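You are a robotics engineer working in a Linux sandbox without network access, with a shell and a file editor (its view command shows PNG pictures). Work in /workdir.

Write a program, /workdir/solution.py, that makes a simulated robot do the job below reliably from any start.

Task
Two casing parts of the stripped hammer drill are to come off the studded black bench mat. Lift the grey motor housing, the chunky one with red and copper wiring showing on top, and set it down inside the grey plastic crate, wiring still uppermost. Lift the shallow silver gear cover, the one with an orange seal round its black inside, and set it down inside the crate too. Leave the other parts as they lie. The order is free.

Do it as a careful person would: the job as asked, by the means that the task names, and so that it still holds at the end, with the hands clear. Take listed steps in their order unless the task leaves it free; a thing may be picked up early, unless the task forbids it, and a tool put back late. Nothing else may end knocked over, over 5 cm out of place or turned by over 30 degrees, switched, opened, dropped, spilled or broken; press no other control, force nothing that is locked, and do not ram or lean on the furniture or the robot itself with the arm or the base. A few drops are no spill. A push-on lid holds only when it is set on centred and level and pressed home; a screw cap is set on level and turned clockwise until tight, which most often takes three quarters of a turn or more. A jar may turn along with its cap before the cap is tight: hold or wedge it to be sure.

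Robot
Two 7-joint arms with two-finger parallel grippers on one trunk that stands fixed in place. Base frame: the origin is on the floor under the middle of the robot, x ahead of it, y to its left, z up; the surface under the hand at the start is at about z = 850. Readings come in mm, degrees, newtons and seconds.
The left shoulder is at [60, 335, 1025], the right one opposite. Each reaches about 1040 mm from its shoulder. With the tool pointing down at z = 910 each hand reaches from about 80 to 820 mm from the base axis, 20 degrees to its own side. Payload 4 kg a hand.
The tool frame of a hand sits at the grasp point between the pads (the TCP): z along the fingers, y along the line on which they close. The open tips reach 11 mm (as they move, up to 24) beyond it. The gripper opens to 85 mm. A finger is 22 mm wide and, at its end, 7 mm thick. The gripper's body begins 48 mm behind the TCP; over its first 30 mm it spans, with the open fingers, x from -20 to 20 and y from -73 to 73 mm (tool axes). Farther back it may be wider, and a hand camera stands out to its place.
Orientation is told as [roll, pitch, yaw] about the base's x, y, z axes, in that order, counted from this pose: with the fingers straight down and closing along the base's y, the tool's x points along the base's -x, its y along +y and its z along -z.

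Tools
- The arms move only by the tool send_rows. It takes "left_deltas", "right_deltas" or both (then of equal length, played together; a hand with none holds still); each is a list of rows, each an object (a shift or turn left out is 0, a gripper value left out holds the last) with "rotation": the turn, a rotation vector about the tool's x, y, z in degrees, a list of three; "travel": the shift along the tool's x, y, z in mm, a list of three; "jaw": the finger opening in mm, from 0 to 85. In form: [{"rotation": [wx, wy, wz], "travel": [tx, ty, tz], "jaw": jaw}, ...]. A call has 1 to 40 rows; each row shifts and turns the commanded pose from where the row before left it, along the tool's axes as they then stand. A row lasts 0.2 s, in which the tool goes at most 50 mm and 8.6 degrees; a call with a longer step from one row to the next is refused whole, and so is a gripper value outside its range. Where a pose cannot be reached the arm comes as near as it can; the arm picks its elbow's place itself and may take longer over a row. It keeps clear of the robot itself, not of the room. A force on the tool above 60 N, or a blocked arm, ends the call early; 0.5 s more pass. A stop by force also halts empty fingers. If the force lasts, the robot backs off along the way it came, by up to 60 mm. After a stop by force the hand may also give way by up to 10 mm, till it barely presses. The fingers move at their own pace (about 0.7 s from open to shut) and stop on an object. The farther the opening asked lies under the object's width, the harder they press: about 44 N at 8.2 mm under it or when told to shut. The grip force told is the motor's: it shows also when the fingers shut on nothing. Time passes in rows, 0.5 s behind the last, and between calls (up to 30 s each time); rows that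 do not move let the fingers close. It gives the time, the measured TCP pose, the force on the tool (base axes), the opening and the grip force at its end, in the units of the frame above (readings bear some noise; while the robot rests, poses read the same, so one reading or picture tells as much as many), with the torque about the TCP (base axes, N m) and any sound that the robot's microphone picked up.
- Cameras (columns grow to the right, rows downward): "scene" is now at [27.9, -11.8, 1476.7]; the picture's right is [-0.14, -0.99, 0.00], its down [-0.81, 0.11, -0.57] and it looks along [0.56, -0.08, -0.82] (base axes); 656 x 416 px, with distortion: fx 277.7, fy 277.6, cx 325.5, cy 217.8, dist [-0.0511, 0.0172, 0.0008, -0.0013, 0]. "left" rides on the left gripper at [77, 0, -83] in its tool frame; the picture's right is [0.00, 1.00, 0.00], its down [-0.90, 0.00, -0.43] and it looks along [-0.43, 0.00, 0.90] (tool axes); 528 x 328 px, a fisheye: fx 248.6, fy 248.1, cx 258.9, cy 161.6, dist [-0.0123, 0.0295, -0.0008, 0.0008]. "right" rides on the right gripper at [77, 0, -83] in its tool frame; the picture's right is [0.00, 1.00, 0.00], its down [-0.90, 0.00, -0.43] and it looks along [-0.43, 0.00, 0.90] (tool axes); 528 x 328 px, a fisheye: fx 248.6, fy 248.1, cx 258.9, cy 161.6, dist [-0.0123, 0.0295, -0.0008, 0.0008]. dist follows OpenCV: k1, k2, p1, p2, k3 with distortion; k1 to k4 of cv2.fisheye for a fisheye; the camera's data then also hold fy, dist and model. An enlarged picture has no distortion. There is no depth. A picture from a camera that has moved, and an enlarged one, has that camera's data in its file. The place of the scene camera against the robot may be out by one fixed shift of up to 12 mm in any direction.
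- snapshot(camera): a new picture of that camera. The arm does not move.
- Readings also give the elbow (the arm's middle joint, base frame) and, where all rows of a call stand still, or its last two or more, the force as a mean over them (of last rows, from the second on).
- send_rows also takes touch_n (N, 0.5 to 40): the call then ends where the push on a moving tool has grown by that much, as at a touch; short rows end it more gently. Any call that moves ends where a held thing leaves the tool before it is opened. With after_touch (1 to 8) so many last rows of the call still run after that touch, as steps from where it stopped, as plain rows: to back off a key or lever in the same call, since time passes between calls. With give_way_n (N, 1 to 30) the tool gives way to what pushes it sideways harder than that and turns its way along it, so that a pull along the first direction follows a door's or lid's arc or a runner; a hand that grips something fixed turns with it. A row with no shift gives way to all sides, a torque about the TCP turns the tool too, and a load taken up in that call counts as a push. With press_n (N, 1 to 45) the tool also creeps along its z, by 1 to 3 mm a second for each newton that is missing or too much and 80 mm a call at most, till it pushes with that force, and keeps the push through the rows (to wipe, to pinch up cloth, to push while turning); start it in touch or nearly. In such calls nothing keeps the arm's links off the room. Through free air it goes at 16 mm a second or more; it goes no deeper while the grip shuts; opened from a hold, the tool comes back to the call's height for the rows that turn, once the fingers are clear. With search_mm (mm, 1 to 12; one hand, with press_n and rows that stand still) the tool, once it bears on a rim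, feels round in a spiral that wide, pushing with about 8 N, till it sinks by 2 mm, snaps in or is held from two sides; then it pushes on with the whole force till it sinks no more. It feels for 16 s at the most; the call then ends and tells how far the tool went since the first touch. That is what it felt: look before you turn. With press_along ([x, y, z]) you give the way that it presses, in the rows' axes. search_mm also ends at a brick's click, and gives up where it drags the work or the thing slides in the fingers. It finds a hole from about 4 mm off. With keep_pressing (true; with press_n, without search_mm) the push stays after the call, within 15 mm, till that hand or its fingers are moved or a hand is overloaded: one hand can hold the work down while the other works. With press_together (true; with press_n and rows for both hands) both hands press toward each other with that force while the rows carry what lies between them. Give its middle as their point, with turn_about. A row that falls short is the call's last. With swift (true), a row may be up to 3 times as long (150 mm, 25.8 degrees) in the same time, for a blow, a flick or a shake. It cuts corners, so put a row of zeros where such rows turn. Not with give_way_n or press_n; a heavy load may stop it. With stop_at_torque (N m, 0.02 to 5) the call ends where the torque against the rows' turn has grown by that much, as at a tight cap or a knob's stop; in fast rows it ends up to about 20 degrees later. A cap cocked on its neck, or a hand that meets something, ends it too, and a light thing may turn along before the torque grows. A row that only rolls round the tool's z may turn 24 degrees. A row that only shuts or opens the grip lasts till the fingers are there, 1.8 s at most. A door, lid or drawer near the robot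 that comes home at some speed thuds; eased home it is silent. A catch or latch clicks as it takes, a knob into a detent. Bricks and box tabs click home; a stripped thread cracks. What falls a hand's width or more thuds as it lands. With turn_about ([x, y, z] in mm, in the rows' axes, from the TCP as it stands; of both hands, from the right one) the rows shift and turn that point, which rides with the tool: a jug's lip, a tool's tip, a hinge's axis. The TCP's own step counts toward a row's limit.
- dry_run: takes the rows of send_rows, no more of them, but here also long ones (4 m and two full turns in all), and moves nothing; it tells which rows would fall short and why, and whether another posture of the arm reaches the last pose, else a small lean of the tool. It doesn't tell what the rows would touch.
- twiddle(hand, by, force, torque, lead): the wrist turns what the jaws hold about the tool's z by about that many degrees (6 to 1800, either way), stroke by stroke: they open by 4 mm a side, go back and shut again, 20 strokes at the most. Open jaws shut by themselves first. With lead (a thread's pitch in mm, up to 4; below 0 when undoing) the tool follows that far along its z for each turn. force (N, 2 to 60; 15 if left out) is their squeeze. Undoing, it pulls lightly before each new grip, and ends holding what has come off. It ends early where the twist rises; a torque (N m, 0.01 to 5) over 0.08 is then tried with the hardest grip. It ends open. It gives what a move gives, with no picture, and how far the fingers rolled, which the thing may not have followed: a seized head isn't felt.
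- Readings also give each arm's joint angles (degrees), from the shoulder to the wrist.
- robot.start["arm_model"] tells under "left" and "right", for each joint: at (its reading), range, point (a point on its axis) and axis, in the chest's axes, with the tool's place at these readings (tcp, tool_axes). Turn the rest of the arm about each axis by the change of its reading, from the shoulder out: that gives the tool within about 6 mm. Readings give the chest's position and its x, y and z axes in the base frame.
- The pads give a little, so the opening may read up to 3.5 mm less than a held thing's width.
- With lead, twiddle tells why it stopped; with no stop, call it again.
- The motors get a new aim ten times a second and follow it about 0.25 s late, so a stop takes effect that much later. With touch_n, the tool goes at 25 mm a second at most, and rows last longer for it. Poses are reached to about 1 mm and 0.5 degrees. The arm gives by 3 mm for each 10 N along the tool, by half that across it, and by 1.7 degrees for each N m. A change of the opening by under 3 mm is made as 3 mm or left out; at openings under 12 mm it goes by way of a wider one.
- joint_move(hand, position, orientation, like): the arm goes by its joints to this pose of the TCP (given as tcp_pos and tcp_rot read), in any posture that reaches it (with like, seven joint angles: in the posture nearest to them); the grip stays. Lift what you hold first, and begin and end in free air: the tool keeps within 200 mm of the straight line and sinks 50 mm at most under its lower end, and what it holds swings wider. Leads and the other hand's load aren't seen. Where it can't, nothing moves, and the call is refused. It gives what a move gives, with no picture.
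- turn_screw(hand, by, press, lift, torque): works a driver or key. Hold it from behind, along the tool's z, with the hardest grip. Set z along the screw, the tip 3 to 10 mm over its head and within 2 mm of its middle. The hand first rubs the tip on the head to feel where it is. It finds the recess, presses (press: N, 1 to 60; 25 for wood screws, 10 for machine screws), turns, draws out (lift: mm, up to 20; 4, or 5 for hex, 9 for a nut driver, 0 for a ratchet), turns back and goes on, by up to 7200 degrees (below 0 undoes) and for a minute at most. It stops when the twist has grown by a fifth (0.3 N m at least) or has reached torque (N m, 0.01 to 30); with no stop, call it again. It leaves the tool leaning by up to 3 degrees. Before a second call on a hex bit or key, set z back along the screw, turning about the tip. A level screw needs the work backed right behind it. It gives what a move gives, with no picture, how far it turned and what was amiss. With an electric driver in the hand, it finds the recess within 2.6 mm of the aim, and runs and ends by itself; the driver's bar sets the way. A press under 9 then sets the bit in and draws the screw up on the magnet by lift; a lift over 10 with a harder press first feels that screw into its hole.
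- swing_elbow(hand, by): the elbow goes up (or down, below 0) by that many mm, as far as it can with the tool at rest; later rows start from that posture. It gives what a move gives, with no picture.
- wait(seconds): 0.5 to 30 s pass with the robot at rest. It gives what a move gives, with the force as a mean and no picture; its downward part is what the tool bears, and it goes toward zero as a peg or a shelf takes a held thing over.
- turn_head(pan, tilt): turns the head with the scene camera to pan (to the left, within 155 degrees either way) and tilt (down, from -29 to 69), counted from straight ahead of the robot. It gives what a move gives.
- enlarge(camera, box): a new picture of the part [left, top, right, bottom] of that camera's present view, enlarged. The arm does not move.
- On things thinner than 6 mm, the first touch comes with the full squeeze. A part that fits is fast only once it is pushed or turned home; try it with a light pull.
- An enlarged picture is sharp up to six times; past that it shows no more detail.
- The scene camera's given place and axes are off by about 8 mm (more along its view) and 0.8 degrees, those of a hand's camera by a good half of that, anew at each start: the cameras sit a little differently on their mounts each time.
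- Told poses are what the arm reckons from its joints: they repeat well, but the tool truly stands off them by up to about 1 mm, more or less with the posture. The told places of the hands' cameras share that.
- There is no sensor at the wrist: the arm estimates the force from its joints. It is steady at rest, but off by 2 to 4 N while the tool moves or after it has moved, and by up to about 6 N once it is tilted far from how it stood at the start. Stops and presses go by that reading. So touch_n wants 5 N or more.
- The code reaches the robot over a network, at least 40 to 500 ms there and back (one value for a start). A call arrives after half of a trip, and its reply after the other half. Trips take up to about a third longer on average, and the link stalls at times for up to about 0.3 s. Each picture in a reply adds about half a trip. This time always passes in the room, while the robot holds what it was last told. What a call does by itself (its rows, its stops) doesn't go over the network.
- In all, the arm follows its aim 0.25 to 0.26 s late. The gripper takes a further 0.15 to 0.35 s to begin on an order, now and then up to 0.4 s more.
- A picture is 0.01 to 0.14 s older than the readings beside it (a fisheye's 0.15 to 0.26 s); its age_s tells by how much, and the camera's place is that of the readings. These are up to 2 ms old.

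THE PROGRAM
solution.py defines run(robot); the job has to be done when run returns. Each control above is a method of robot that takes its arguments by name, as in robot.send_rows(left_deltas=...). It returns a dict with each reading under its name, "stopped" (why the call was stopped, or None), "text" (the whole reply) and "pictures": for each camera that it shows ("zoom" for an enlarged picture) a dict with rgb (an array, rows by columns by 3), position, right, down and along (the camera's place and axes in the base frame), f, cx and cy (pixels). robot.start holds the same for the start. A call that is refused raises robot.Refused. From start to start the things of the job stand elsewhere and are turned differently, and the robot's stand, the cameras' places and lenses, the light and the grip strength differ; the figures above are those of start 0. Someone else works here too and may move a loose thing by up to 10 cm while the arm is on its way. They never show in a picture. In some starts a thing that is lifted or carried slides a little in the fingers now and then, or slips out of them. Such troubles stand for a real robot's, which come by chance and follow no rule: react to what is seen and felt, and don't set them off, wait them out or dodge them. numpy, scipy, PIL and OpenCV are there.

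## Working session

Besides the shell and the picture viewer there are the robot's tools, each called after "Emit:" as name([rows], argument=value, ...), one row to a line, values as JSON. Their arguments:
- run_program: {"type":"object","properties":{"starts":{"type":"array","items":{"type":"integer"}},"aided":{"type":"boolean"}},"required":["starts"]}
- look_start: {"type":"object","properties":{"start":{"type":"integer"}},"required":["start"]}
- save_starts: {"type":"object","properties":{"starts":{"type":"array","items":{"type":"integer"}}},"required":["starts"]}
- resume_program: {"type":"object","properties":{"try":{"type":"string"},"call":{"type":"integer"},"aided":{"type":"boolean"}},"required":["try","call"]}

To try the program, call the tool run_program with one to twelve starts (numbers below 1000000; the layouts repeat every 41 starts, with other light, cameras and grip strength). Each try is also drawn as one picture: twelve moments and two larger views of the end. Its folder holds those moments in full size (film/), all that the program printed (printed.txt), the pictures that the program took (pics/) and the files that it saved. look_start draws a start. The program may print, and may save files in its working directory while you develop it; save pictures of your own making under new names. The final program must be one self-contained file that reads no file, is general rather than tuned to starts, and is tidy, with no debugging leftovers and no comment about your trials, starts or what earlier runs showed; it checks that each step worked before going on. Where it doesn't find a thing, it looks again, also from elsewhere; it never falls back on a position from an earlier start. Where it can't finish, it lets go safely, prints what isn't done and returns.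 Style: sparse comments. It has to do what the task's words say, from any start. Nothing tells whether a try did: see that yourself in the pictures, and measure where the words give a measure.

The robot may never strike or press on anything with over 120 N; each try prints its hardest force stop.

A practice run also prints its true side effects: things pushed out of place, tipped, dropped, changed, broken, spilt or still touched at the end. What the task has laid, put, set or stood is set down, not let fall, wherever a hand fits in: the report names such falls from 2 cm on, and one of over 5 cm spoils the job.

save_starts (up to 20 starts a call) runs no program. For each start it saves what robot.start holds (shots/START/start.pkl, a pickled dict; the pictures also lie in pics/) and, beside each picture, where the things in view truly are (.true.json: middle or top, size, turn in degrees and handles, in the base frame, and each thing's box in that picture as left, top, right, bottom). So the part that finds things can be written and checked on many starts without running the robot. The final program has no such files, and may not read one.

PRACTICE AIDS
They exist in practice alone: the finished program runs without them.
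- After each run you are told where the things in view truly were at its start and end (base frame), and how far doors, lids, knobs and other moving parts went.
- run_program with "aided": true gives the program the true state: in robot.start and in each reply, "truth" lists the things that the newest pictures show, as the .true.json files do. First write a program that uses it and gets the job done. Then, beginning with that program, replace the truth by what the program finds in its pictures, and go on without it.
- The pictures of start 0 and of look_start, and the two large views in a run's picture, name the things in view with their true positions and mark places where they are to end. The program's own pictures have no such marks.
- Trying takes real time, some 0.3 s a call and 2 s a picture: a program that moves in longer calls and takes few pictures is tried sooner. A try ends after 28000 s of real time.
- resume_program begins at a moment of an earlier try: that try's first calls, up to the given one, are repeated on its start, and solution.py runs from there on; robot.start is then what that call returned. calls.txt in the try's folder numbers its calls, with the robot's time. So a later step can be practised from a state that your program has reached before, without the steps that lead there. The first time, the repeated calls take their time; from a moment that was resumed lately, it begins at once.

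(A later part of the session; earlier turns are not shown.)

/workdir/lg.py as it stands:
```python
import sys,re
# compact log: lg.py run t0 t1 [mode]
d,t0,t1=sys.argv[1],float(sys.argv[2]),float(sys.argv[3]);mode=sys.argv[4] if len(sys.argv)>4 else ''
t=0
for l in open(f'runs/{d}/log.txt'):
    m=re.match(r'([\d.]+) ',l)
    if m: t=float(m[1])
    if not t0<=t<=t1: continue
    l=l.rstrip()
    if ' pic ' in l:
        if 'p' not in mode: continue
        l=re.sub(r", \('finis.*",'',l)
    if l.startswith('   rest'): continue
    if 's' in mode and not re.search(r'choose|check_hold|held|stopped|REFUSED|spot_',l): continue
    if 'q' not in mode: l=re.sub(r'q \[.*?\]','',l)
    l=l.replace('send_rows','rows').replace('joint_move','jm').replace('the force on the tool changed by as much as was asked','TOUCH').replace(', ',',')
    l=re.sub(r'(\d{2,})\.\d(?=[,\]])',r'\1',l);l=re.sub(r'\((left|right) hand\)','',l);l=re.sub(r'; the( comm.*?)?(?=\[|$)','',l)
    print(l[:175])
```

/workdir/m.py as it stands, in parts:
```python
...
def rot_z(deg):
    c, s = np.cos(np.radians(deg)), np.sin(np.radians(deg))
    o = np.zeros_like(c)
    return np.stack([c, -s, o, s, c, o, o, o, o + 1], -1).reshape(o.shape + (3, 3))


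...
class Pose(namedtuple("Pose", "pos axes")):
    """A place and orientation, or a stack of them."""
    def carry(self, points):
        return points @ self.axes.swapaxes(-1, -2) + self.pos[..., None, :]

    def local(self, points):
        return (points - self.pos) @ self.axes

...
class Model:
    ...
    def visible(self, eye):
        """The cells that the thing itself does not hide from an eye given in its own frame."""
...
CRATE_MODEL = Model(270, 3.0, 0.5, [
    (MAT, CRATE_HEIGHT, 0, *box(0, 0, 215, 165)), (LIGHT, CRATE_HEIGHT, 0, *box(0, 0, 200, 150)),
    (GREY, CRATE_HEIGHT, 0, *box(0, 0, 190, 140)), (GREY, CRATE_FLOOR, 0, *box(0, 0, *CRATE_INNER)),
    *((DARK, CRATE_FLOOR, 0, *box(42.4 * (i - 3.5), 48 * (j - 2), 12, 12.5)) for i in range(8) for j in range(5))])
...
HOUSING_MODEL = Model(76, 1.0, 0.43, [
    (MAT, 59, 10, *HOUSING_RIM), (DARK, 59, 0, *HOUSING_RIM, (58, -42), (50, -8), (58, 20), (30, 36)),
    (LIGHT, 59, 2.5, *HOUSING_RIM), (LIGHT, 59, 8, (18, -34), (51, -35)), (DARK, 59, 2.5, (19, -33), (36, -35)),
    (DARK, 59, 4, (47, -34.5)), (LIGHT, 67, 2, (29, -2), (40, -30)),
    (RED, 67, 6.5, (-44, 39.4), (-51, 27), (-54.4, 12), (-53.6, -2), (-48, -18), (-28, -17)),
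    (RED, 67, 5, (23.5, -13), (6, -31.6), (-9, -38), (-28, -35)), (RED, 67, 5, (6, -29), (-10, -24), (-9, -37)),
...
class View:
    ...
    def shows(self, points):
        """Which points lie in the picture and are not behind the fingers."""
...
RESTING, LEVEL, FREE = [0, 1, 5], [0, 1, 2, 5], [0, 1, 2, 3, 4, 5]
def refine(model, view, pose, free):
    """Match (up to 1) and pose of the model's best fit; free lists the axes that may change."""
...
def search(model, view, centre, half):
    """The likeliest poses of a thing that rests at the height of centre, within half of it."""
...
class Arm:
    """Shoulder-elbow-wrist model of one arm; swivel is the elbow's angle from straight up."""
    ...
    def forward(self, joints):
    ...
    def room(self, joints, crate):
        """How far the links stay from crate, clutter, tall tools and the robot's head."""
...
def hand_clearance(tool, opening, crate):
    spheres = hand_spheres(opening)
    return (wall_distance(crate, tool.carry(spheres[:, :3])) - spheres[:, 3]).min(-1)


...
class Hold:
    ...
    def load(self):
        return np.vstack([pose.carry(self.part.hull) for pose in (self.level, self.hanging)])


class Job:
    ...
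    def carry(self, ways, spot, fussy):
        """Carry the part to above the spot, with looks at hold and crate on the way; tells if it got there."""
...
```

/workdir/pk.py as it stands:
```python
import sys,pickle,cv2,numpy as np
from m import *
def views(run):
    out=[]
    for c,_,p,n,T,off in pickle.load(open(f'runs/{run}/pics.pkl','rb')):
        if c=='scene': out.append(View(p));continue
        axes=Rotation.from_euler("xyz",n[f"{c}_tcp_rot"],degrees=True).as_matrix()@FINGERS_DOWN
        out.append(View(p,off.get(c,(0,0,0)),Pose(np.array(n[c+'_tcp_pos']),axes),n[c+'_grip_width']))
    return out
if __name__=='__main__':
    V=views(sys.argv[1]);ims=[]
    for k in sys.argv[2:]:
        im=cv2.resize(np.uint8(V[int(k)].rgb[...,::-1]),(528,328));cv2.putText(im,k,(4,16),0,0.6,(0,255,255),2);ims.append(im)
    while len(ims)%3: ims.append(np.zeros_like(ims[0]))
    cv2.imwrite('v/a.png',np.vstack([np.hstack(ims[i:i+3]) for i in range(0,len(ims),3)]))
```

```bash
cd /workdir; python lg.py 050_start132 100 200 q | cut -c1-190 | head -70
```

```text
108.8 jm right [886,-181,975] [0.0,47,-143] F [0.4,0.0,-0.4] w 85.2 0.0 q [0,54,-2,52,-41,39,60]
110.5 rows right [886,-181,975] [0.0,48,-143] F [0.4,0.1,-0.3] w 27.1 0.0 q [0,54,-2,53,-41,39,60]
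112.3 rows right [887,-182,975] [38,31,-87] F [0.7,-1.1,-1.3] w 27.1 0.0 q [-4,55,-11,52,-30,37,100]
   saw gear  [0.69] ([912,-139,849],-165.1) None
115.9 rows right [886,-181,975] [-37,31,160] F [-0.7,0.2,-0.4] w 27.6 0.1 q [4,54,7,53,-50,42,18]
   saw gear  [0.63] ([918,-138,855],-165.7) None
118.4 rows right [886,-181,975] [-0.1,48,-144] F [2.5,0.3,0.2] w 27.1 0.0 q [0,54,-2,53,-41,39,60]
   saw gear  [0.65] ([914,-137,853],-165.4) None
   calibrate {'right': [5.6,0.4,3.4]}
   saw gear  [0.64] ([918,-141,850],-165.2) None
121.8 rows right [943,-151,918] [-0.3,48,-144] F [-0.2,1.4,-0.9] w 27.1 0.1 q [4,68,2,33,-39,43,52]
   held 0.57 [917,-136,849] tilt 18.9
   saw gear  [0.5,0.24,0.5,0.18,0.18,0.29,0.13,0.5,0.57] ([917,-136,849],-163.1) None
130.9 rows right [941,-151,975] [-0.3,48,-144] F [-0.7,0.4,1.2] w 27.6 0.0 q [4,65,4,28,-37,49,47]
   saw gear  [0.6,0.61] ([916,-136,852],-164.5) None
   choose_pick ('right',178,'skew',-35,'tilt',42,'sw',0.0,'pull',0,-53.9)
136.5 jm right [900,-178,1014] [0.0,40,-171] F [-0.3,-0.4,0.0] w 27.6 0.0 q [11,54,0,41,2,44,-3]
139.2 jm right [858,-203,973] [-17,29,148] F [2.7,1.2,0.8] w 27.6 0.0 q [11,51,1,49,7,46,-41]
140.4 rows right [858,-202,973] [-17,29,148] F [2.7,1.2,0.8] w 48.5 0.1 q [11,51,1,49,7,46,-41]
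   saw gear  [0.65,0.53] ([918,-143,850],-165.3) None
142.9 rows right [859,-203,1013] [-17,29,148] F [1.4,-0.3,1.1] w 48.5 0.1 q [11,50,1,44,7,53,-40]
   saw gear  [0.66] ([918,-142,850],-165.3) None
   spot_in_crate ([551,-359,862],-118,'m',19,'risk',862.6)
   spot_on_mat ([450,-80,850],-135,'m',29,'risk',783.3)
   next_spot ([450,-80,850],-135,'m',29,'risk',1113.3)
   spot_in_crate ([545,-330,862],152,'m',18,'risk',591.2)
   spot_on_mat ([810,-240,850],75,'m',14,'risk',284.2)
   next_spot ([810,-240,850],75,'m',14,'risk',614.2)
   choose_pick ('right',236,'skew',-35,'tilt',50,'sw',0.0,'pull',0,-36.6)
152.8 jm right [890,-191,972] [-0.2,50,-144] F [1.4,-0.2,0.2] w 48.5 0.1 q [-2,54,-3,55,-44,36,65]
154.0 rows right [890,-191,972] [-0.2,50,-144] F [1.5,-0.2,0.2] w 27.6 0.1 q [-2,54,-3,55,-44,36,65]
   saw gear  [0.65] ([918,-141,850],-165.2) None
156.7 rows right [943,-150,918] [0.4,49,-144] F [2.2,1.1,0.0] w 27.6 0.1 q [4,67,1,36,-42,39,56]
   held 0.54 [917,-136,851] tilt 24.7
   saw gear  [0.48,0.48,0.29,0.18,0.18,0.29,0.16,0.48,0.54] ([917,-136,851],-162.4) None
165.8 rows right [943,-151,974] [0.3,49,-144] F [0.5,0.8,-0.2] w 27.6 0.0 q [4,64,4,31,-39,46,50]
   saw gear  [0.61,0.61] ([919,-141,844],-166.6) None
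   spot_in_crate ([551,-359,862],-118,'m',19,'risk',951.0)
   spot_on_mat ([450,-80,850],-135,'m',29,'risk',870.4)
   next_spot ([450,-80,850],-135,'m',29,'risk',1200.4)
   spot_in_crate ([547,-340,862],142,'m',18,'risk',560.9)
   spot_on_mat ([810,-240,850],180,'m',14,'risk',257.8)
   next_spot ([810,-240,850],180,'m',14,'risk',587.8)
   choose_pick ('right',236,'skew',-35,'tilt',48,'sw',0.0,'pull',0,-36.2)
172.2 jm right [892,-188,975] [0.3,48,-145] F [0.4,1.7,-1.4] w 27.6 0.1 q [1,54,0,52,-41,38,58]
173.0 rows right [892,-187,975] [0.2,47,-145] F [0.4,1.7,-1.2] w 27.6 0.1 q [1,54,0,52,-41,38,58]
   saw gear  [0.66] ([918,-141,850],-165.3) None
175.7 rows right [943,-150,918] [-0.4,48,-144] F [-0.8,-1.1,-0.6] w 27.6 0.1 q [4,68,2,33,-39,43,52]
   held 0.57 [917,-136,850] tilt 21.7
   saw gear  [0.5,0.5,0.3,0.17,0.18,0.29,0.13,0.5,0.57] ([917,-136,850],-163.2) None
184.9 rows right [941,-150,975] [-0.4,48,-144] F [1.4,0.2,-0.5] w 27.6 0.1 q [4,65,4,28,-37,49,47]
   saw gear  [0.58,0.6] ([916,-135,853],-163.7) None
   choose_pick ('right',85,'skew',35,'tilt',48,'sw',0.0,'pull',0,-55.4)
190.3 jm right [901,-151,1021] [0.1,42,-170] F [1.2,-0.6,1.2] w 27.6 0.1 q [13,54,1,41,1,43,-3]
192.9 jm right [861,-151,1025] [0.1,36,163] F [1.1,0.0,0.6] w 27.6 0.0 q [21,56,2,30,22,64,-41]
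195.4 jm right [821,-151,990] [-12,28,128] F [-0.1,0.3,-0.4] w 27.6 0.0 q [22,56,2,34,22,69,-74]
196.6 rows right [821,-151,990] [-12,28,128] F [-0.4,-0.2,-0.6] w 46.3 0.1 q [22,56,2,34,22,69,-74]
   saw gear  [0.68,0.43] ([917,-143,850],-165.3) None
199.2 rows right [816,-153,1030] [-12,28,128] F [0.3,1.4,0.7] w 46.3 0.0 q [22,56,2,28,22,75,-71]
   saw gear  [0.68] ([916,-143,849],-165.3) None
```

View /workdir/runs/050_start93/film.png

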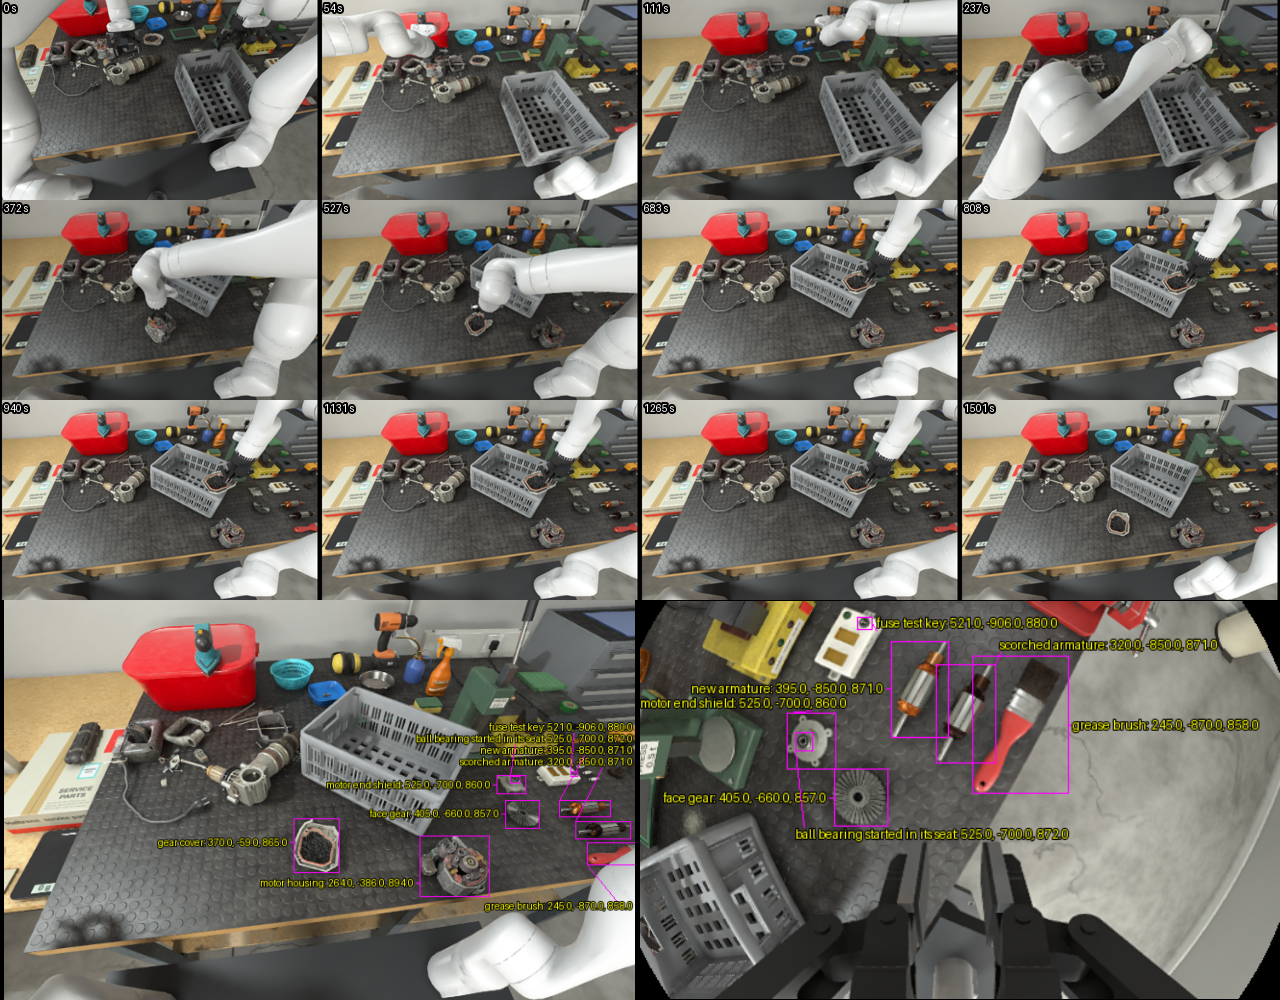

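```bash
cd /workdir && head -12 runs/050_start93/printed.txt | cut -c1-200; python lg.py 050_start93 195 345 q | grep -v "spot_" | cut -c1-190
```

```text
gear cover: the arm fell short
the arm fell short
gear cover: stopped in row 5 (right hand): the force on the tool passed its limit at 78 N (the readings are from after the stop); the commanded pose is now the measured one
gear cover: stopped in row 5 (right hand): the force on the tool passed its limit at 94 N (the readings are from after the stop); the commanded pose is now the measured one
gear cover: stopped in row 5 (right hand): the force on the tool passed its limit at 104 N (the readings are from after the stop); the commanded pose is now the measured one
gear cover: stopped in row 5 (right hand): the force on the tool passed its limit at 76 N (the readings are from after the stop); the commanded pose is now the measured one
gear cover: stopped in row 5 (right hand): the force on the tool passed its limit at 86 N (the readings are from after the stop); the commanded pose is now the measured one
gear cover: stopped in row 5 (right hand): the force on the tool passed its limit at 87 N (the readings are from after the stop); the commanded pose is now the measured one
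gear cover: stopped in row 5 (right hand): the force on the tool passed its limit at 87 N (the readings are from after the stop); the commanded pose is now the measured one
gear cover: stopped in row 5 (right hand): the force on the tool passed its limit at 81 N (the readings are from after the stop); the commanded pose is now the measured one
gear cover: stopped in row 5 (right hand): the force on the tool passed its limit at 78 N (the readings are from after the stop); the commanded pose is now the measured one
gear cover: stopped in row 5 (right hand): the force on the tool passed its limit at 98 N (the readings are from after the stop); the commanded pose is now the measured one
197.0 rows left [838,-144,919] [0.3,46,127] F [0.4,1.1,2.1] w 22.0 0.0 q [25,71,3,25,-32,46,42]
   saw gear  [0.75] ([867,-129,849],71.3) None
199.3 rows left [839,-145,913] [0.2,46,127] F [0.7,2.4,2.9] w 22.0 0.3 q [25,71,3,25,-32,45,42]
203.5 rows left [839,-145,891] [-0.6,46,127] F [0.9,1.8,2.9] w 22.0 0.0 q [25,72,2,28,-32,42,44] stopped in row 16 : TOUCH
204.6 rows left [839,-145,891] [0.6,46,127] F [-0.3,1.4,5.4] w 21.7 0.1 q [25,72,2,26,-32,43,44]
206.2 rows left [840,-144,891] [-0.4,46,126] F [1.1,1.4,4.9] w 6.1 28.1 q [25,72,2,27,-32,43,44]
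   saw gear  [0.7] ([868,-129,848],71.0) None
   next_spot ([428,-343,862],104,'m',30,'risk',300.5)
211.0 rows left [839,-145,924] [0.7,45,127] F [1.4,1.7,-1.5] w 5.1 27.6 q [25,71,3,22,-31,48,41]
213.3 rows left [840,-145,966] [-0.7,46,126] F [0.3,1.6,0.4] w 5.1 27.2 q [25,70,4,16,-29,54,37]
   held 0.73 [863,-132,923] tilt 11.2
   check_hold -4.2
218.6 rows left [616,-319,1065] [-0.5,46,131] F [1.5,1.7,-0.8] w 5.1 26.9 q [56,49,19,46,-20,41,8]
219.8 swing_elbow left [616,-319,1064] [-0.4,46,131] F [2.1,2.2,-0.1] w 5.1 27.1 q [56,49,19,46,-20,40,9]
221.2 rows left [594,-339,1089] [-0.4,45,137] F [1.1,0.8,-1.7] w 5.1 27.0 q [62,51,26,38,-16,48,-5]
   held 0.73 [614,-323,1045] tilt 11.1
   check_hold -4.1
   crate_has_moved False
225.5 swing_elbow left [594,-340,1088] [-0.5,45,137] F [1.3,1.4,-0.4] w 5.1 27.3 q [59,50,15,38,-4,47,-10]
226.8 rows left [570,-349,1100] [0.0,45,140] F [0.9,1.4,-0.7] w 5.1 27.3 q [63,50,19,37,-2,50,-17]
228.1 swing_elbow left [570,-348,1101] [-0.1,45,140] F [0.2,1.3,-0.1] w 5.1 27.0 q [63,50,19,37,-2,50,-17]
230.0 rows left [545,-351,1104] [-0.3,46,141] F [1.4,2.1,-1.2] w 5.1 26.9 q [67,48,21,41,0,49,-21]
231.2 swing_elbow left [545,-351,1104] [-0.3,46,141] F [1.4,2.2,-1.4] w 5.1 26.8 q [67,48,21,41,0,49,-21]
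233.3 rows left [521,-351,1102] [-0.8,46,141] F [0.3,2.9,-0.9] w 5.1 27.4 q [70,46,22,45,1,47,-23]
234.5 swing_elbow left [520,-351,1103] [-0.8,46,141] F [0.2,2.8,-1.0] w 5.1 26.9 q [70,46,22,45,1,47,-23]
236.6 rows left [494,-351,1105] [-0.3,46,141] F [1.3,1.4,-1.3] w 5.1 27.0 q [74,44,23,49,2,46,-26]
238.5 swing_elbow left [495,-351,1105] [-0.3,46,141] F [0.5,2.1,-1.0] w 5.1 27.0 q [68,43,9,49,17,47,-33]
239.8 rows left [470,-353,1103] [-0.5,46,142] F [1.4,2.7,0.3] w 5.1 27.2 q [72,42,11,52,19,47,-37]
241.1 swing_elbow left [470,-353,1104] [-0.6,46,142] F [1.5,2.0,-0.8] w 5.1 27.4 q [72,42,11,52,19,47,-37]
242.4 rows left [447,-360,1104] [-0.3,46,146] F [0.4,1.4,-0.7] w 5.1 26.9 q [76,44,14,49,20,51,-43]
243.7 swing_elbow left [447,-359,1104] [-0.5,46,146] F [0.5,1.7,-1.0] w 5.1 26.8 q [76,43,14,49,20,51,-44]
245.1 rows left [429,-368,1103] [-0.1,45,153] F [0.7,1.3,-1.5] w 5.1 27.1 q [80,48,17,41,21,60,-50]
246.4 swing_elbow left [429,-368,1103] [-0.2,45,153] F [0.7,1.5,-1.2] w 5.1 27.1 q [80,48,17,41,21,60,-50]
247.6 rows left [413,-369,1104] [-0.5,46,160] F [1.6,0.5,-0.3] w 5.1 27.3 q [82,52,20,33,22,69,-57]
   held 0.69 [426,-347,1058] tilt 8.7
   check_hold -0.4
   crate_has_moved False
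256.2 rows left [411,-370,949] [-0.3,46,160] F [1.3,2.1,-0.9] w 5.1 27.0 q [86,56,24,55,25,48,-71]
260.1 rows left [413,-369,903] [-1.3,46,159] F [1.1,0.7,3.2] w 6.1 27.9 q [87,59,25,57,26,43,-74] stopped in row 14 : TOUCH
261.6 rows left [413,-369,903] [-0.5,45,159] F [1.0,1.7,1.2] w 22.0 0.1 q [87,59,25,57,26,43,-74]
264.5 rows left [412,-369,1070] [-0.4,45,159] F [-1.0,1.1,1.5] w 22.0 0.0 q [83,51,20,40,22,63,-60]
   saw gear  [0.63] ([426,-342,867],103.9) None
   choose_pick ('left',np.float64(81.2),'skew',0,'tilt',38,'sw',-50,'pull',16,-17.4)
271.9 jm left [778,197,1038] [0.1,37,170] F [-0.1,0.4,0.1] w 21.7 0.1 q [42,45,64,73,-61,52,36]
273.7 rows left [778,196,1038] [0.0,38,170] F [-0.4,1.1,0.3] w 60.8 0.1 q [42,45,64,74,-61,52,36]
   saw motor [0.6] ([822,182,847],-90.4) None
277.3 rows left [828,188,970] [0.0,37,171] F [0.2,1.8,0.3] w 60.8 0.2 q [37,55,60,67,-67,49,35]
   saw motor [0.59] ([822,182,848],-90.5) None
279.4 rows left [828,188,964] [-0.1,37,170] F [0.6,1.5,2.3] w 60.8 0.0 q [36,55,60,68,-67,48,37]
283.5 rows left [828,188,943] [0.0,38,170] F [1.0,2.8,1.7] w 60.8 0.3 q [36,55,57,70,-69,44,40] stopped in row 15 : TOUCH
284.6 rows left [828,188,943] [0.0,37,171] F [1.9,2.2,3.9] w 60.8 0.1 q [36,56,58,69,-68,45,38]
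286.6 rows left [828,188,944] [-0.3,37,170] F [2.4,1.5,3.5] w 52.8 27.5 q [36,56,58,69,-68,45,38]
   saw motor [0.6] ([822,183,848],-90.1) None
   next_spot ([350,-60,850],-135,'m',30,'risk',546.6)
291.3 rows left [812,191,976] [0.0,37,171] F [1.0,1.6,-12] w 52.4 27.9 q [38,52,59,70,-65,48,36]
292.7 rows left [812,191,1045] [-0.4,37,170] F [0.9,2.1,-11] w 52.4 27.8 q [38,49,64,63,-60,56,30]
   held 0.59 [817,185,948] tilt 8.1
   check_hold 2.2
296.0 rows left [714,306,1037] [-0.1,38,170] F [0.4,2.0,-12] w 52.4 27.7 q [37,34,62,90,-63,47,55]
   held 0.59 [719,298,938] tilt 8.9
   check_hold 3.7
301.1 rows left [487,365,1015] [-0.5,38,170] F [0.1,2.8,-10] w 52.4 27.9 q [54,-6,66,128,-24,20,43]
   held 0.58 [493,358,917] tilt 8.9
   check_hold 2.9
305.3 rows left [414,165,999] [0.2,37,156] F [1.1,3.1,-10] w 52.4 27.2 q [29,-6,3,135,5,13,-6]
   held 0.62 [417,156,902] tilt 8.9
   check_hold 2.3
310.1 rows left [359,-61,1000] [-0.7,38,125] F [1.9,1.2,-8.6] w 52.4 27.0 q [9,13,-50,120,42,17,-37]
   held 0.62 [358,-67,901] tilt 8.7
   check_hold 3.7
312.9 rows left [357,-59,988] [-0.3,37,125] F [0.3,1.2,-8.8] w 52.4 27.2 q [12,14,-47,121,44,15,-40]
316.7 rows left [358,-61,947] [0.0,37,126] F [1.7,2.4,-7.4] w 52.4 26.6 q [34,15,-21,125,62,5,-59] stopped in row 14 : TOUCH
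319.0 rows left [356,-61,945] [-0.2,37,126] F [0.6,0.9,2.0] w 60.0 0.1 q [40,15,-15,126,65,4,-63]
320.6 rows left [356,-61,986] [-0.2,37,126] F [0.4,1.6,1.3] w 60.0 0.1 q [15,13,-43,122,45,14,-42]
   saw motor [0.61] ([350,-60,848],-135.3) None
   next_spot ([235,-307,862],-166,'m',5.3,'risk',750.9)
   next_spot ([271,-395,862],24,'m',28,'risk',329.0)
   choose_pick ('right',84,'skew',0,'tilt',10,'sw',0.0,'pull',16,6.0)
328.6 jm left [494,213,1224] [0.1,15,165] F [0.3,0.7,-1.0] w 60.0 0.1 q [11,9,-5,65,1,90,-1]
333.9 jm left [285,753,1215] [0.1,14,-118] F [0.0,0.7,-0.9] w 60.0 0.1 q [-61,13,1,62,-1,90,1]
338.3 jm right [494,-212,1224] [0.2,15,-164] F [-0.2,0.0,-1.0] w 85.1 0.1 q [13,9,-3,66,1,90,0]
344.7 jm right [352,-54,1052] [-0.2,10,128] F [2.2,1.4,-0.6] w 85.1 0.0 q [49,14,-2,90,10,78,-105]
```

```bash
cd /workdir && cat > t27.py <<'E'
import pickle,glob,numpy as np
from m import *
st=pickle.load(open(glob.glob('shots/*/start.pkl')[0],'rb'))
arm=Arm(st,'left');crate=Pose(np.array([344,-362,850.]),rot_z(4.))
a,b=np.array([83,51,20,40,22,63,-60.]),np.array([42,45,64,73,-61,52,36.])
for q in np.linspace(a,b,23):
    e,w,t=arm.forward(q)
    print(t.pos.round(),round(180-t.tilt),'elbow',e.round(),'wrist',w.round(),'hand',hand_clearance(t,22,crate).round(),'room',arm.room(q,crate).round())
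E
python t27.py; python lg.py 050_start93 245 375 p | grep "pic " | cut -c1-40; ls runs/050_start93/film
```

```text
[ 412. -369. 1076.] 45 elbow [ 100.    6. 1290.] wrist [ 206. -290. 1294.] hand 95.0 room -90.0
[ 436. -349. 1066.] 43 elbow [ 110.    8. 1291.] wrist [ 234. -281. 1291.] hand 69.0 room -79.0
[ 458. -329. 1056.] 41 elbow [ 121.   11. 1293.] wrist [ 262. -269. 1288.] hand 43.0 room -69.0
[ 480. -308. 1047.] 40 elbow [ 131.   15. 1294.] wrist [ 290. -256. 1286.] hand 18.0 room -59.0
[ 501. -286. 1039.] 38 elbow [ 141.   18. 1296.] wrist [ 317. -241. 1284.] hand -3.0 room -49.0
[ 521. -264. 1032.] 36 elbow [ 150.   22. 1297.] wrist [ 344. -225. 1282.] hand -12.0 room -39.0
[ 541. -242. 1025.] 34 elbow [ 160.   27. 1299.] wrist [ 369. -207. 1280.] hand -7.0 room -30.0
[ 559. -218. 1020.] 33 elbow [ 169.   31. 1300.] wrist [ 394. -188. 1279.] hand -1.0 room -20.0
[ 577. -195. 1015.] 32 elbow [ 178.   36. 1302.] wrist [ 417. -167. 1278.] hand 11.0 room -11.0
[ 595. -171. 1011.] 31 elbow [ 187.   42. 1303.] wrist [ 439. -145. 1278.] hand 18.0 room -2.0
[ 611. -147. 1009.] 30 elbow [ 196.   47. 1305.] wrist [ 460. -121. 1278.] hand 35.0 room 7.0
[ 628. -122. 1007.] 29 elbow [ 205.   53. 1306.] wrist [ 480.  -96. 1278.] hand 60.0 room 16.0
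[ 643.  -97. 1006.] 28 elbow [ 213.   59. 1308.] wrist [ 498.  -70. 1278.] hand 87.0 room 24.0
[ 658.  -72. 1006.] 28 elbow [ 221.   65. 1309.] wrist [ 514.  -43. 1279.] hand 116.0 room 33.0
[ 673.  -46. 1007.] 28 elbow [ 229.   72. 1311.] wrist [ 529.  -15. 1279.] hand 145.0 room 41.0
[ 687.  -19. 1009.] 29 elbow [ 236.   78. 1312.] wrist [ 542.   13. 1281.] hand 174.0 room 48.0
[ 701.    8. 1012.] 29 elbow [ 244.   85. 1314.] wrist [ 553.   43. 1282.] hand 205.0 room 56.0
[ 714.   37. 1016.] 30 elbow [ 251.   92. 1315.] wrist [ 563.   73. 1283.] hand 235.0 room 60.0
[ 727.   66. 1021.] 31 elbow [ 257.  100. 1317.] wrist [ 570.  103. 1285.] hand 267.0 room 60.0
[ 739.   96. 1027.] 33 elbow [ 264.  107. 1318.] wrist [ 575.  134. 1287.] hand 298.0 room 61.0
[ 750.  127. 1034.] 34 elbow [ 270.  115. 1319.] wrist [ 579.  165. 1289.] hand 331.0 room 61.0
[ 759.  159. 1042.] 36 elbow [ 276.  123. 1321.] wrist [ 580.  195. 1292.] hand 363.0 room 61.0
[ 768.  193. 1051.] 38 elbow [ 281.  131. 1322.] wrist [ 580.  226. 1294.] hand 397.0 room 61.0
247.6 pic 35 left []
247.6 pic 36 scene []
264.5 pic 37 left []
273.7 pic 38 left []
277.3 pic 39 left []
286.6 pic 40 left []
292.7 pic 41 left []
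296.0 pic 42 left []
301.1 pic 43 left []
305.3 pic 44 left []
310.1 pic 45 left []
320.6 pic 46 left []
348.4 pic 47 right []
353.0 pic 48 right []
357.2 pic 49 right []
357.2 pic 50 right []
361.9 pic 51 right []
372.4 pic 52 right []
00_0s.png
01_54s.png
02_111s.png
03_237s.png
04_372s.png
05_527s.png
06_683s.png
07_808s.png
08_940s.png
09_1131s.png
10_1265s.png
11_1501s.png
```

```bash
cd /workdir && grep -l "crate_has_moved True" runs/*/log.txt; python - <<'E'
import re,glob,numpy as np
for f in sorted(glob.glob('runs/049*/log.txt')+glob.glob('runs/050*/log.txt')):
    cur=[];out=[]
    for l in open(f):
        m=re.match(r'\s+rest ([-\d.]+)',l)
        if m: cur.append(float(m[1]))
        if 'crate_has_moved' in l: out.append(f'{cur[0]}'+(f'/{max(cur[1:])}' if len(cur)>1 else '')+('T' if 'True' in l else ''));cur=[]
    print(f[5:18],' '.join(out[:16]))
E
cat > t28.py <<'E'
from pk import *
import time
def vis(M,v,q): return (M.visible(q.local(v.eye.pos))&v.shows(q.carry(M.points))).sum()/M.painted.sum()
P=pickle.load(open('runs/044_start113/pics.pkl','rb'));V=views('044_start113')
for k,(v,p) in enumerate(zip(V,P)):
    t=p[4]['motor housing']
    if v.tool is None or not t or k>22: continue
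    q=Pose(np.array([*t['centre'][:2],t['foot_top_z'][0]],float),rot_z(float(t['yaw'])))
    print(k,round(np.linalg.norm(v.eye.pos-q.pos)),round(vis(HOUSING_MODEL,v,q),2),t['tilt'],end=' | ')
V=views('050_start93');print()
for k in (50,)+tuple(i for i,v in enumerate(V) if v.tool is None)[:9]:
    v=V[k]
    if v.tool is not None: continue
    t=time.time();r=max((refine(CRATE_MODEL,v,g,RESTING) for g in search(CRATE_MODEL,v,np.array([500,0,850.]),560)),key=lambda f:f[0]);print(k,round(r[0],2),r[1].pos.round(),round(r[1].yaw),round(time.time()-t,1))
E
python t28.py
```

```text
runs/050_start87/log.txt
049_start120/ 0.65 0.61 0.42/0.29
049_start138/ 0.72 0.7 0.47/0.47
049_start159/ 0.7 0.71 0.53/0.53
049_start98/l 0.83 0.71 0.56/0.56
050_start101/ 0.77 0.66 0.64
050_start132/ 0.64
050_start154/ 0.48/0.21 0.64 0.49/0.49 0.5/0.5
050_start87/l 0.76 0.76 0.63 0.61 0.64T 0.62
050_start93/l 0.76 0.38/0.38 0.03/0.1 0.08/0.24 0.03/0.19 0.01/0.2 0.01/0.21 0.0/0.21 0.01/0.2 -0.01/0.21 0.0/0.21 0.0/0.21 0.01/0.21 0.0/0.21 0.0/0.21 0.0/0.2
050_start95/l 0.81 0.78 0.77 0.63 0.62 0.51/0.51
1 256 0.72 0 | 2 303 0.88 0 | 3 224 0.65 0 | 4 224 0.65 0 | 5 201 0.52 0 | 6 308 0.9 9 | 7 309 0.87 9 | 8 233 0.67 9 | 9 249 0.79 9 | 10 312 0.91 9 | 11 242 0.66 9 | 12 240 0.65 9 | 13 217 0.53 9 | 14 275 0.87 7 | 15 308 0.88 7 | 16 232 0.67 7 | 17 248 0.79 7 | 18 310 0.91 7 | 19 241 0.66 7 | 20 240 0.66 7 | 21 214 0.53 7 | 22 224 0.64 16 | 
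0 0.79 [ 358. -360.  850.] 3 4.4
34 0.76 [ 358. -360.  850.] 3 4.4
36 0.38 [ 357. -359.  850.] -176 5.4
55 0.36 [ 630. -285.  850.] 45 4.7
57 0.69 [ 632. -285.  850.] 45 4.2
68 0.62 [ 623. -292.  850.] 47 4.5
70 0.51 [ 625. -291.  850.] 47 4.7
79 0.46 [ 625. -291.  850.] 47 5.0
88 0.45 [ 625. -291.  850.] 47 4.6
```

```bash
cd /workdir && python lg.py 050_start87 330 680 | grep -v "spot_\|saw \|held " | cut -c1-130 | awk '/w 5[0-9]\.[0-9] [23]|w [0-9]\.|check_hold|choose|crate_has|stopped/' | head -120
```

```text
   choose_pick ('left',np.float64(76.3),'skew',0,'tilt',52,'sw',60,'pull',16,-34.3)
365.7 rows left [869,190,941] [-0.6,52,165] F [1.0,0.5,-0.2] w 60.4 0.6  stopped in row 15 : TOUCH
368.1 rows left [868,192,942] [0.1,52,166] F [-0.6,0.7,4.0] w 52.4 32.6 
   choose_pick ('left',np.float64(75.6),'skew',0,'tilt',54,'sw',60,'pull',16,-34.5)
390.9 rows left [875,189,941] [-0.2,54,167] F [0.4,0.6,0.0] w 60.0 0.2  stopped in row 15 : TOUCH
393.4 rows left [875,190,942] [-0.4,54,167] F [0.3,2.1,3.2] w 52.4 32.3 
   choose_pick ('left',np.float64(75.6),'skew',0,'tilt',54,'sw',60,'pull',16,-34.4)
409.8 rows left [871,188,941] [-0.7,54,168] F [0.1,-0.1,0.0] w 60.8 0.1  stopped in row 15 : TOUCH
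412.2 rows left [870,190,942] [-0.4,54,168] F [0.0,2.0,3.1] w 52.4 32.7 
415.6 rows left [854,192,971] [0.2,53,169] F [-0.4,0.4,-12] w 52.0 31.4 
417.6 rows left [854,193,1048] [0.0,54,169] F [0.6,-0.3,-12] w 52.0 31.1 
   check_hold 0.8
420.4 rows left [703,319,1014] [-0.6,54,168] F [0.5,-0.3,-12] w 52.0 31.1 
   check_hold 0.5
424.1 rows left [493,316,1013] [-0.6,54,144] F [1.9,-0.4,-12] w 52.0 30.9 
   check_hold 0.3
427.8 rows left [484,92,1052] [-0.3,54,139] F [1.8,-0.2,-10] w 52.0 30.3 
   check_hold 1.0
431.5 rows left [533,-131,997] [-0.7,53,135] F [0.6,-0.5,-10] w 51.6 30.2 
   check_hold 0.7
432.9 rows left [533,-133,988] [0.4,54,135] F [0.6,-0.6,-12] w 51.6 30.0 
436.0 rows left [537,-134,955] [-0.3,55,135] F [2.6,-0.9,-10] w 51.6 30.4  stopped in row 13 : TOUCH
   check_hold 0.6
   choose_pick ('right',84,'skew',0,'tilt',10,'sw',0.0,'pull',16,6.0)
   choose_pick ('right',84,'skew',0,'tilt',14,'sw',0.0,'pull',16,5.1)
487.6 rows right [599,-206,942] [-0.1,14,151] F [-2.2,0.9,0.8] w 60.0 0.1  stopped in row 14 : TOUCH
490.3 rows right [598,-207,944] [-0.3,14,151] F [-4.8,0.3,6.2] w 52.8 32.6 
493.1 rows right [583,-199,974] [0.2,13,151] F [-2.0,-0.3,-11] w 52.8 32.0 
495.5 rows right [585,-198,1146] [-0.4,13,151] F [-1.7,1.4,-11] w 52.0 29.7 
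   check_hold 7.4
   crate_has_moved False
498.8 rows right [584,-198,1153] [0.0,14,151] F [-3.1,0.4,-10] w 52.0 29.8 
   check_hold 7.5
501.1 rows right [584,-199,1154] [-0.3,14,151] F [-2.1,0.2,-11] w 52.0 30.2 
   check_hold 7.4
504.1 rows right [583,-199,998] [-0.4,14,151] F [-0.4,0.4,-9.6] w 52.0 29.7 
507.5 rows right [592,-201,962] [-0.5,15,151] F [-2.0,0.0,-9.6] w 52.0 28.9  stopped in row 14 : TOUCH
   check_hold 7.8
   choose_pick ('right',84,'skew',0,'tilt',10,'sw',0.0,'pull',16,6.0)
523.8 rows right [605,-205,943] [-0.2,10,149] F [-2.9,-1.8,0.3] w 52.8 7.3  stopped in row 16 : TOUCH
   choose_pick ('right',84,'skew',0,'tilt',22,'sw',0.0,'pull',16,-6.1)
540.1 rows right [604,-203,943] [-0.2,22,148] F [-3.5,0.2,1.9] w 60.4 0.2  stopped in row 15 : TOUCH
543.0 rows right [603,-204,944] [-0.2,22,148] F [-3.4,1.5,5.1] w 52.8 32.0 
   choose_pick ('right',84,'skew',0,'tilt',20,'sw',0.0,'pull',16,3.9)
566.1 rows right [609,-210,942] [-0.1,19,148] F [-3.1,0.5,1.5] w 60.4 0.2  stopped in row 16 : TOUCH
568.8 rows right [608,-210,944] [-0.2,20,148] F [-5.8,-0.7,5.1] w 52.8 32.6 
   choose_pick ('right',84,'skew',0,'tilt',20,'sw',0.0,'pull',16,4.0)
587.9 rows right [606,-211,942] [0.0,20,148] F [-2.6,0.2,1.2] w 59.5 0.0  stopped in row 15 : TOUCH
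590.3 rows right [606,-211,944] [-0.2,20,148] F [-2.0,1.1,2.2] w 52.8 32.0 
   choose_pick ('right',84,'skew',0,'tilt',22,'sw',0.0,'pull',16,3.6)
613.6 rows right [608,-213,942] [0.0,22,146] F [-1.7,0.0,1.0] w 60.0 0.2  stopped in row 15 : TOUCH
616.2 rows right [608,-213,944] [-0.2,22,146] F [-4.7,-1.6,5.3] w 52.8 33.0 
619.0 rows right [595,-205,974] [0.0,22,145] F [-2.9,-1.5,-12] w 52.8 32.8 
621.3 rows right [595,-202,1147] [-0.1,22,145] F [-1.9,-0.7,-11] w 52.4 31.1 
   check_hold 5.2
   crate_has_moved False
624.3 rows right [594,-203,1150] [0.0,22,146] F [-2.5,0.3,-11] w 52.4 31.5 
   check_hold 5.5
626.0 rows right [594,-204,1151] [0.1,22,146] F [-2.5,-0.2,-11] w 52.4 31.3 
   check_hold 5.2
   choose_pick ('right',84,'skew',0,'tilt',10,'sw',0.0,'pull',16,6.0)
645.7 rows right [601,-196,941] [-0.6,10,154] F [-1.0,-1.0,1.2] w 60.0 0.0  stopped in row 17 : TOUCH
648.2 rows right [600,-197,943] [0.0,10,153] F [1.6,-0.2,6.9] w 52.8 33.0 
651.8 rows right [586,-189,975] [0.3,10,153] F [-2.2,1.0,-11] w 52.8 31.7 
653.4 rows right [585,-190,1140] [0.2,10,153] F [-2.5,2.0,-11] w 52.8 31.4 
   check_hold 1.5
   crate_has_moved True
656.2 rows right [585,-190,1142] [-0.1,10,153] F [-1.9,1.9,-11] w 52.8 31.9 
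   check_hold 1.5
659.6 rows right [564,-423,1158] [0.0,10,159] F [-2.3,0.5,-10] w 52.8 31.9 
   check_hold 0.9
   crate_has_moved False
663.3 rows right [564,-423,1002] [-0.1,10,159] F [-3.7,-0.3,-10] w 52.0 29.8 
666.8 rows right [564,-421,962] [0.8,10,160] F [-0.5,1.3,-8.2] w 51.6 29.3  stopped in row 14 : TOUCH
```

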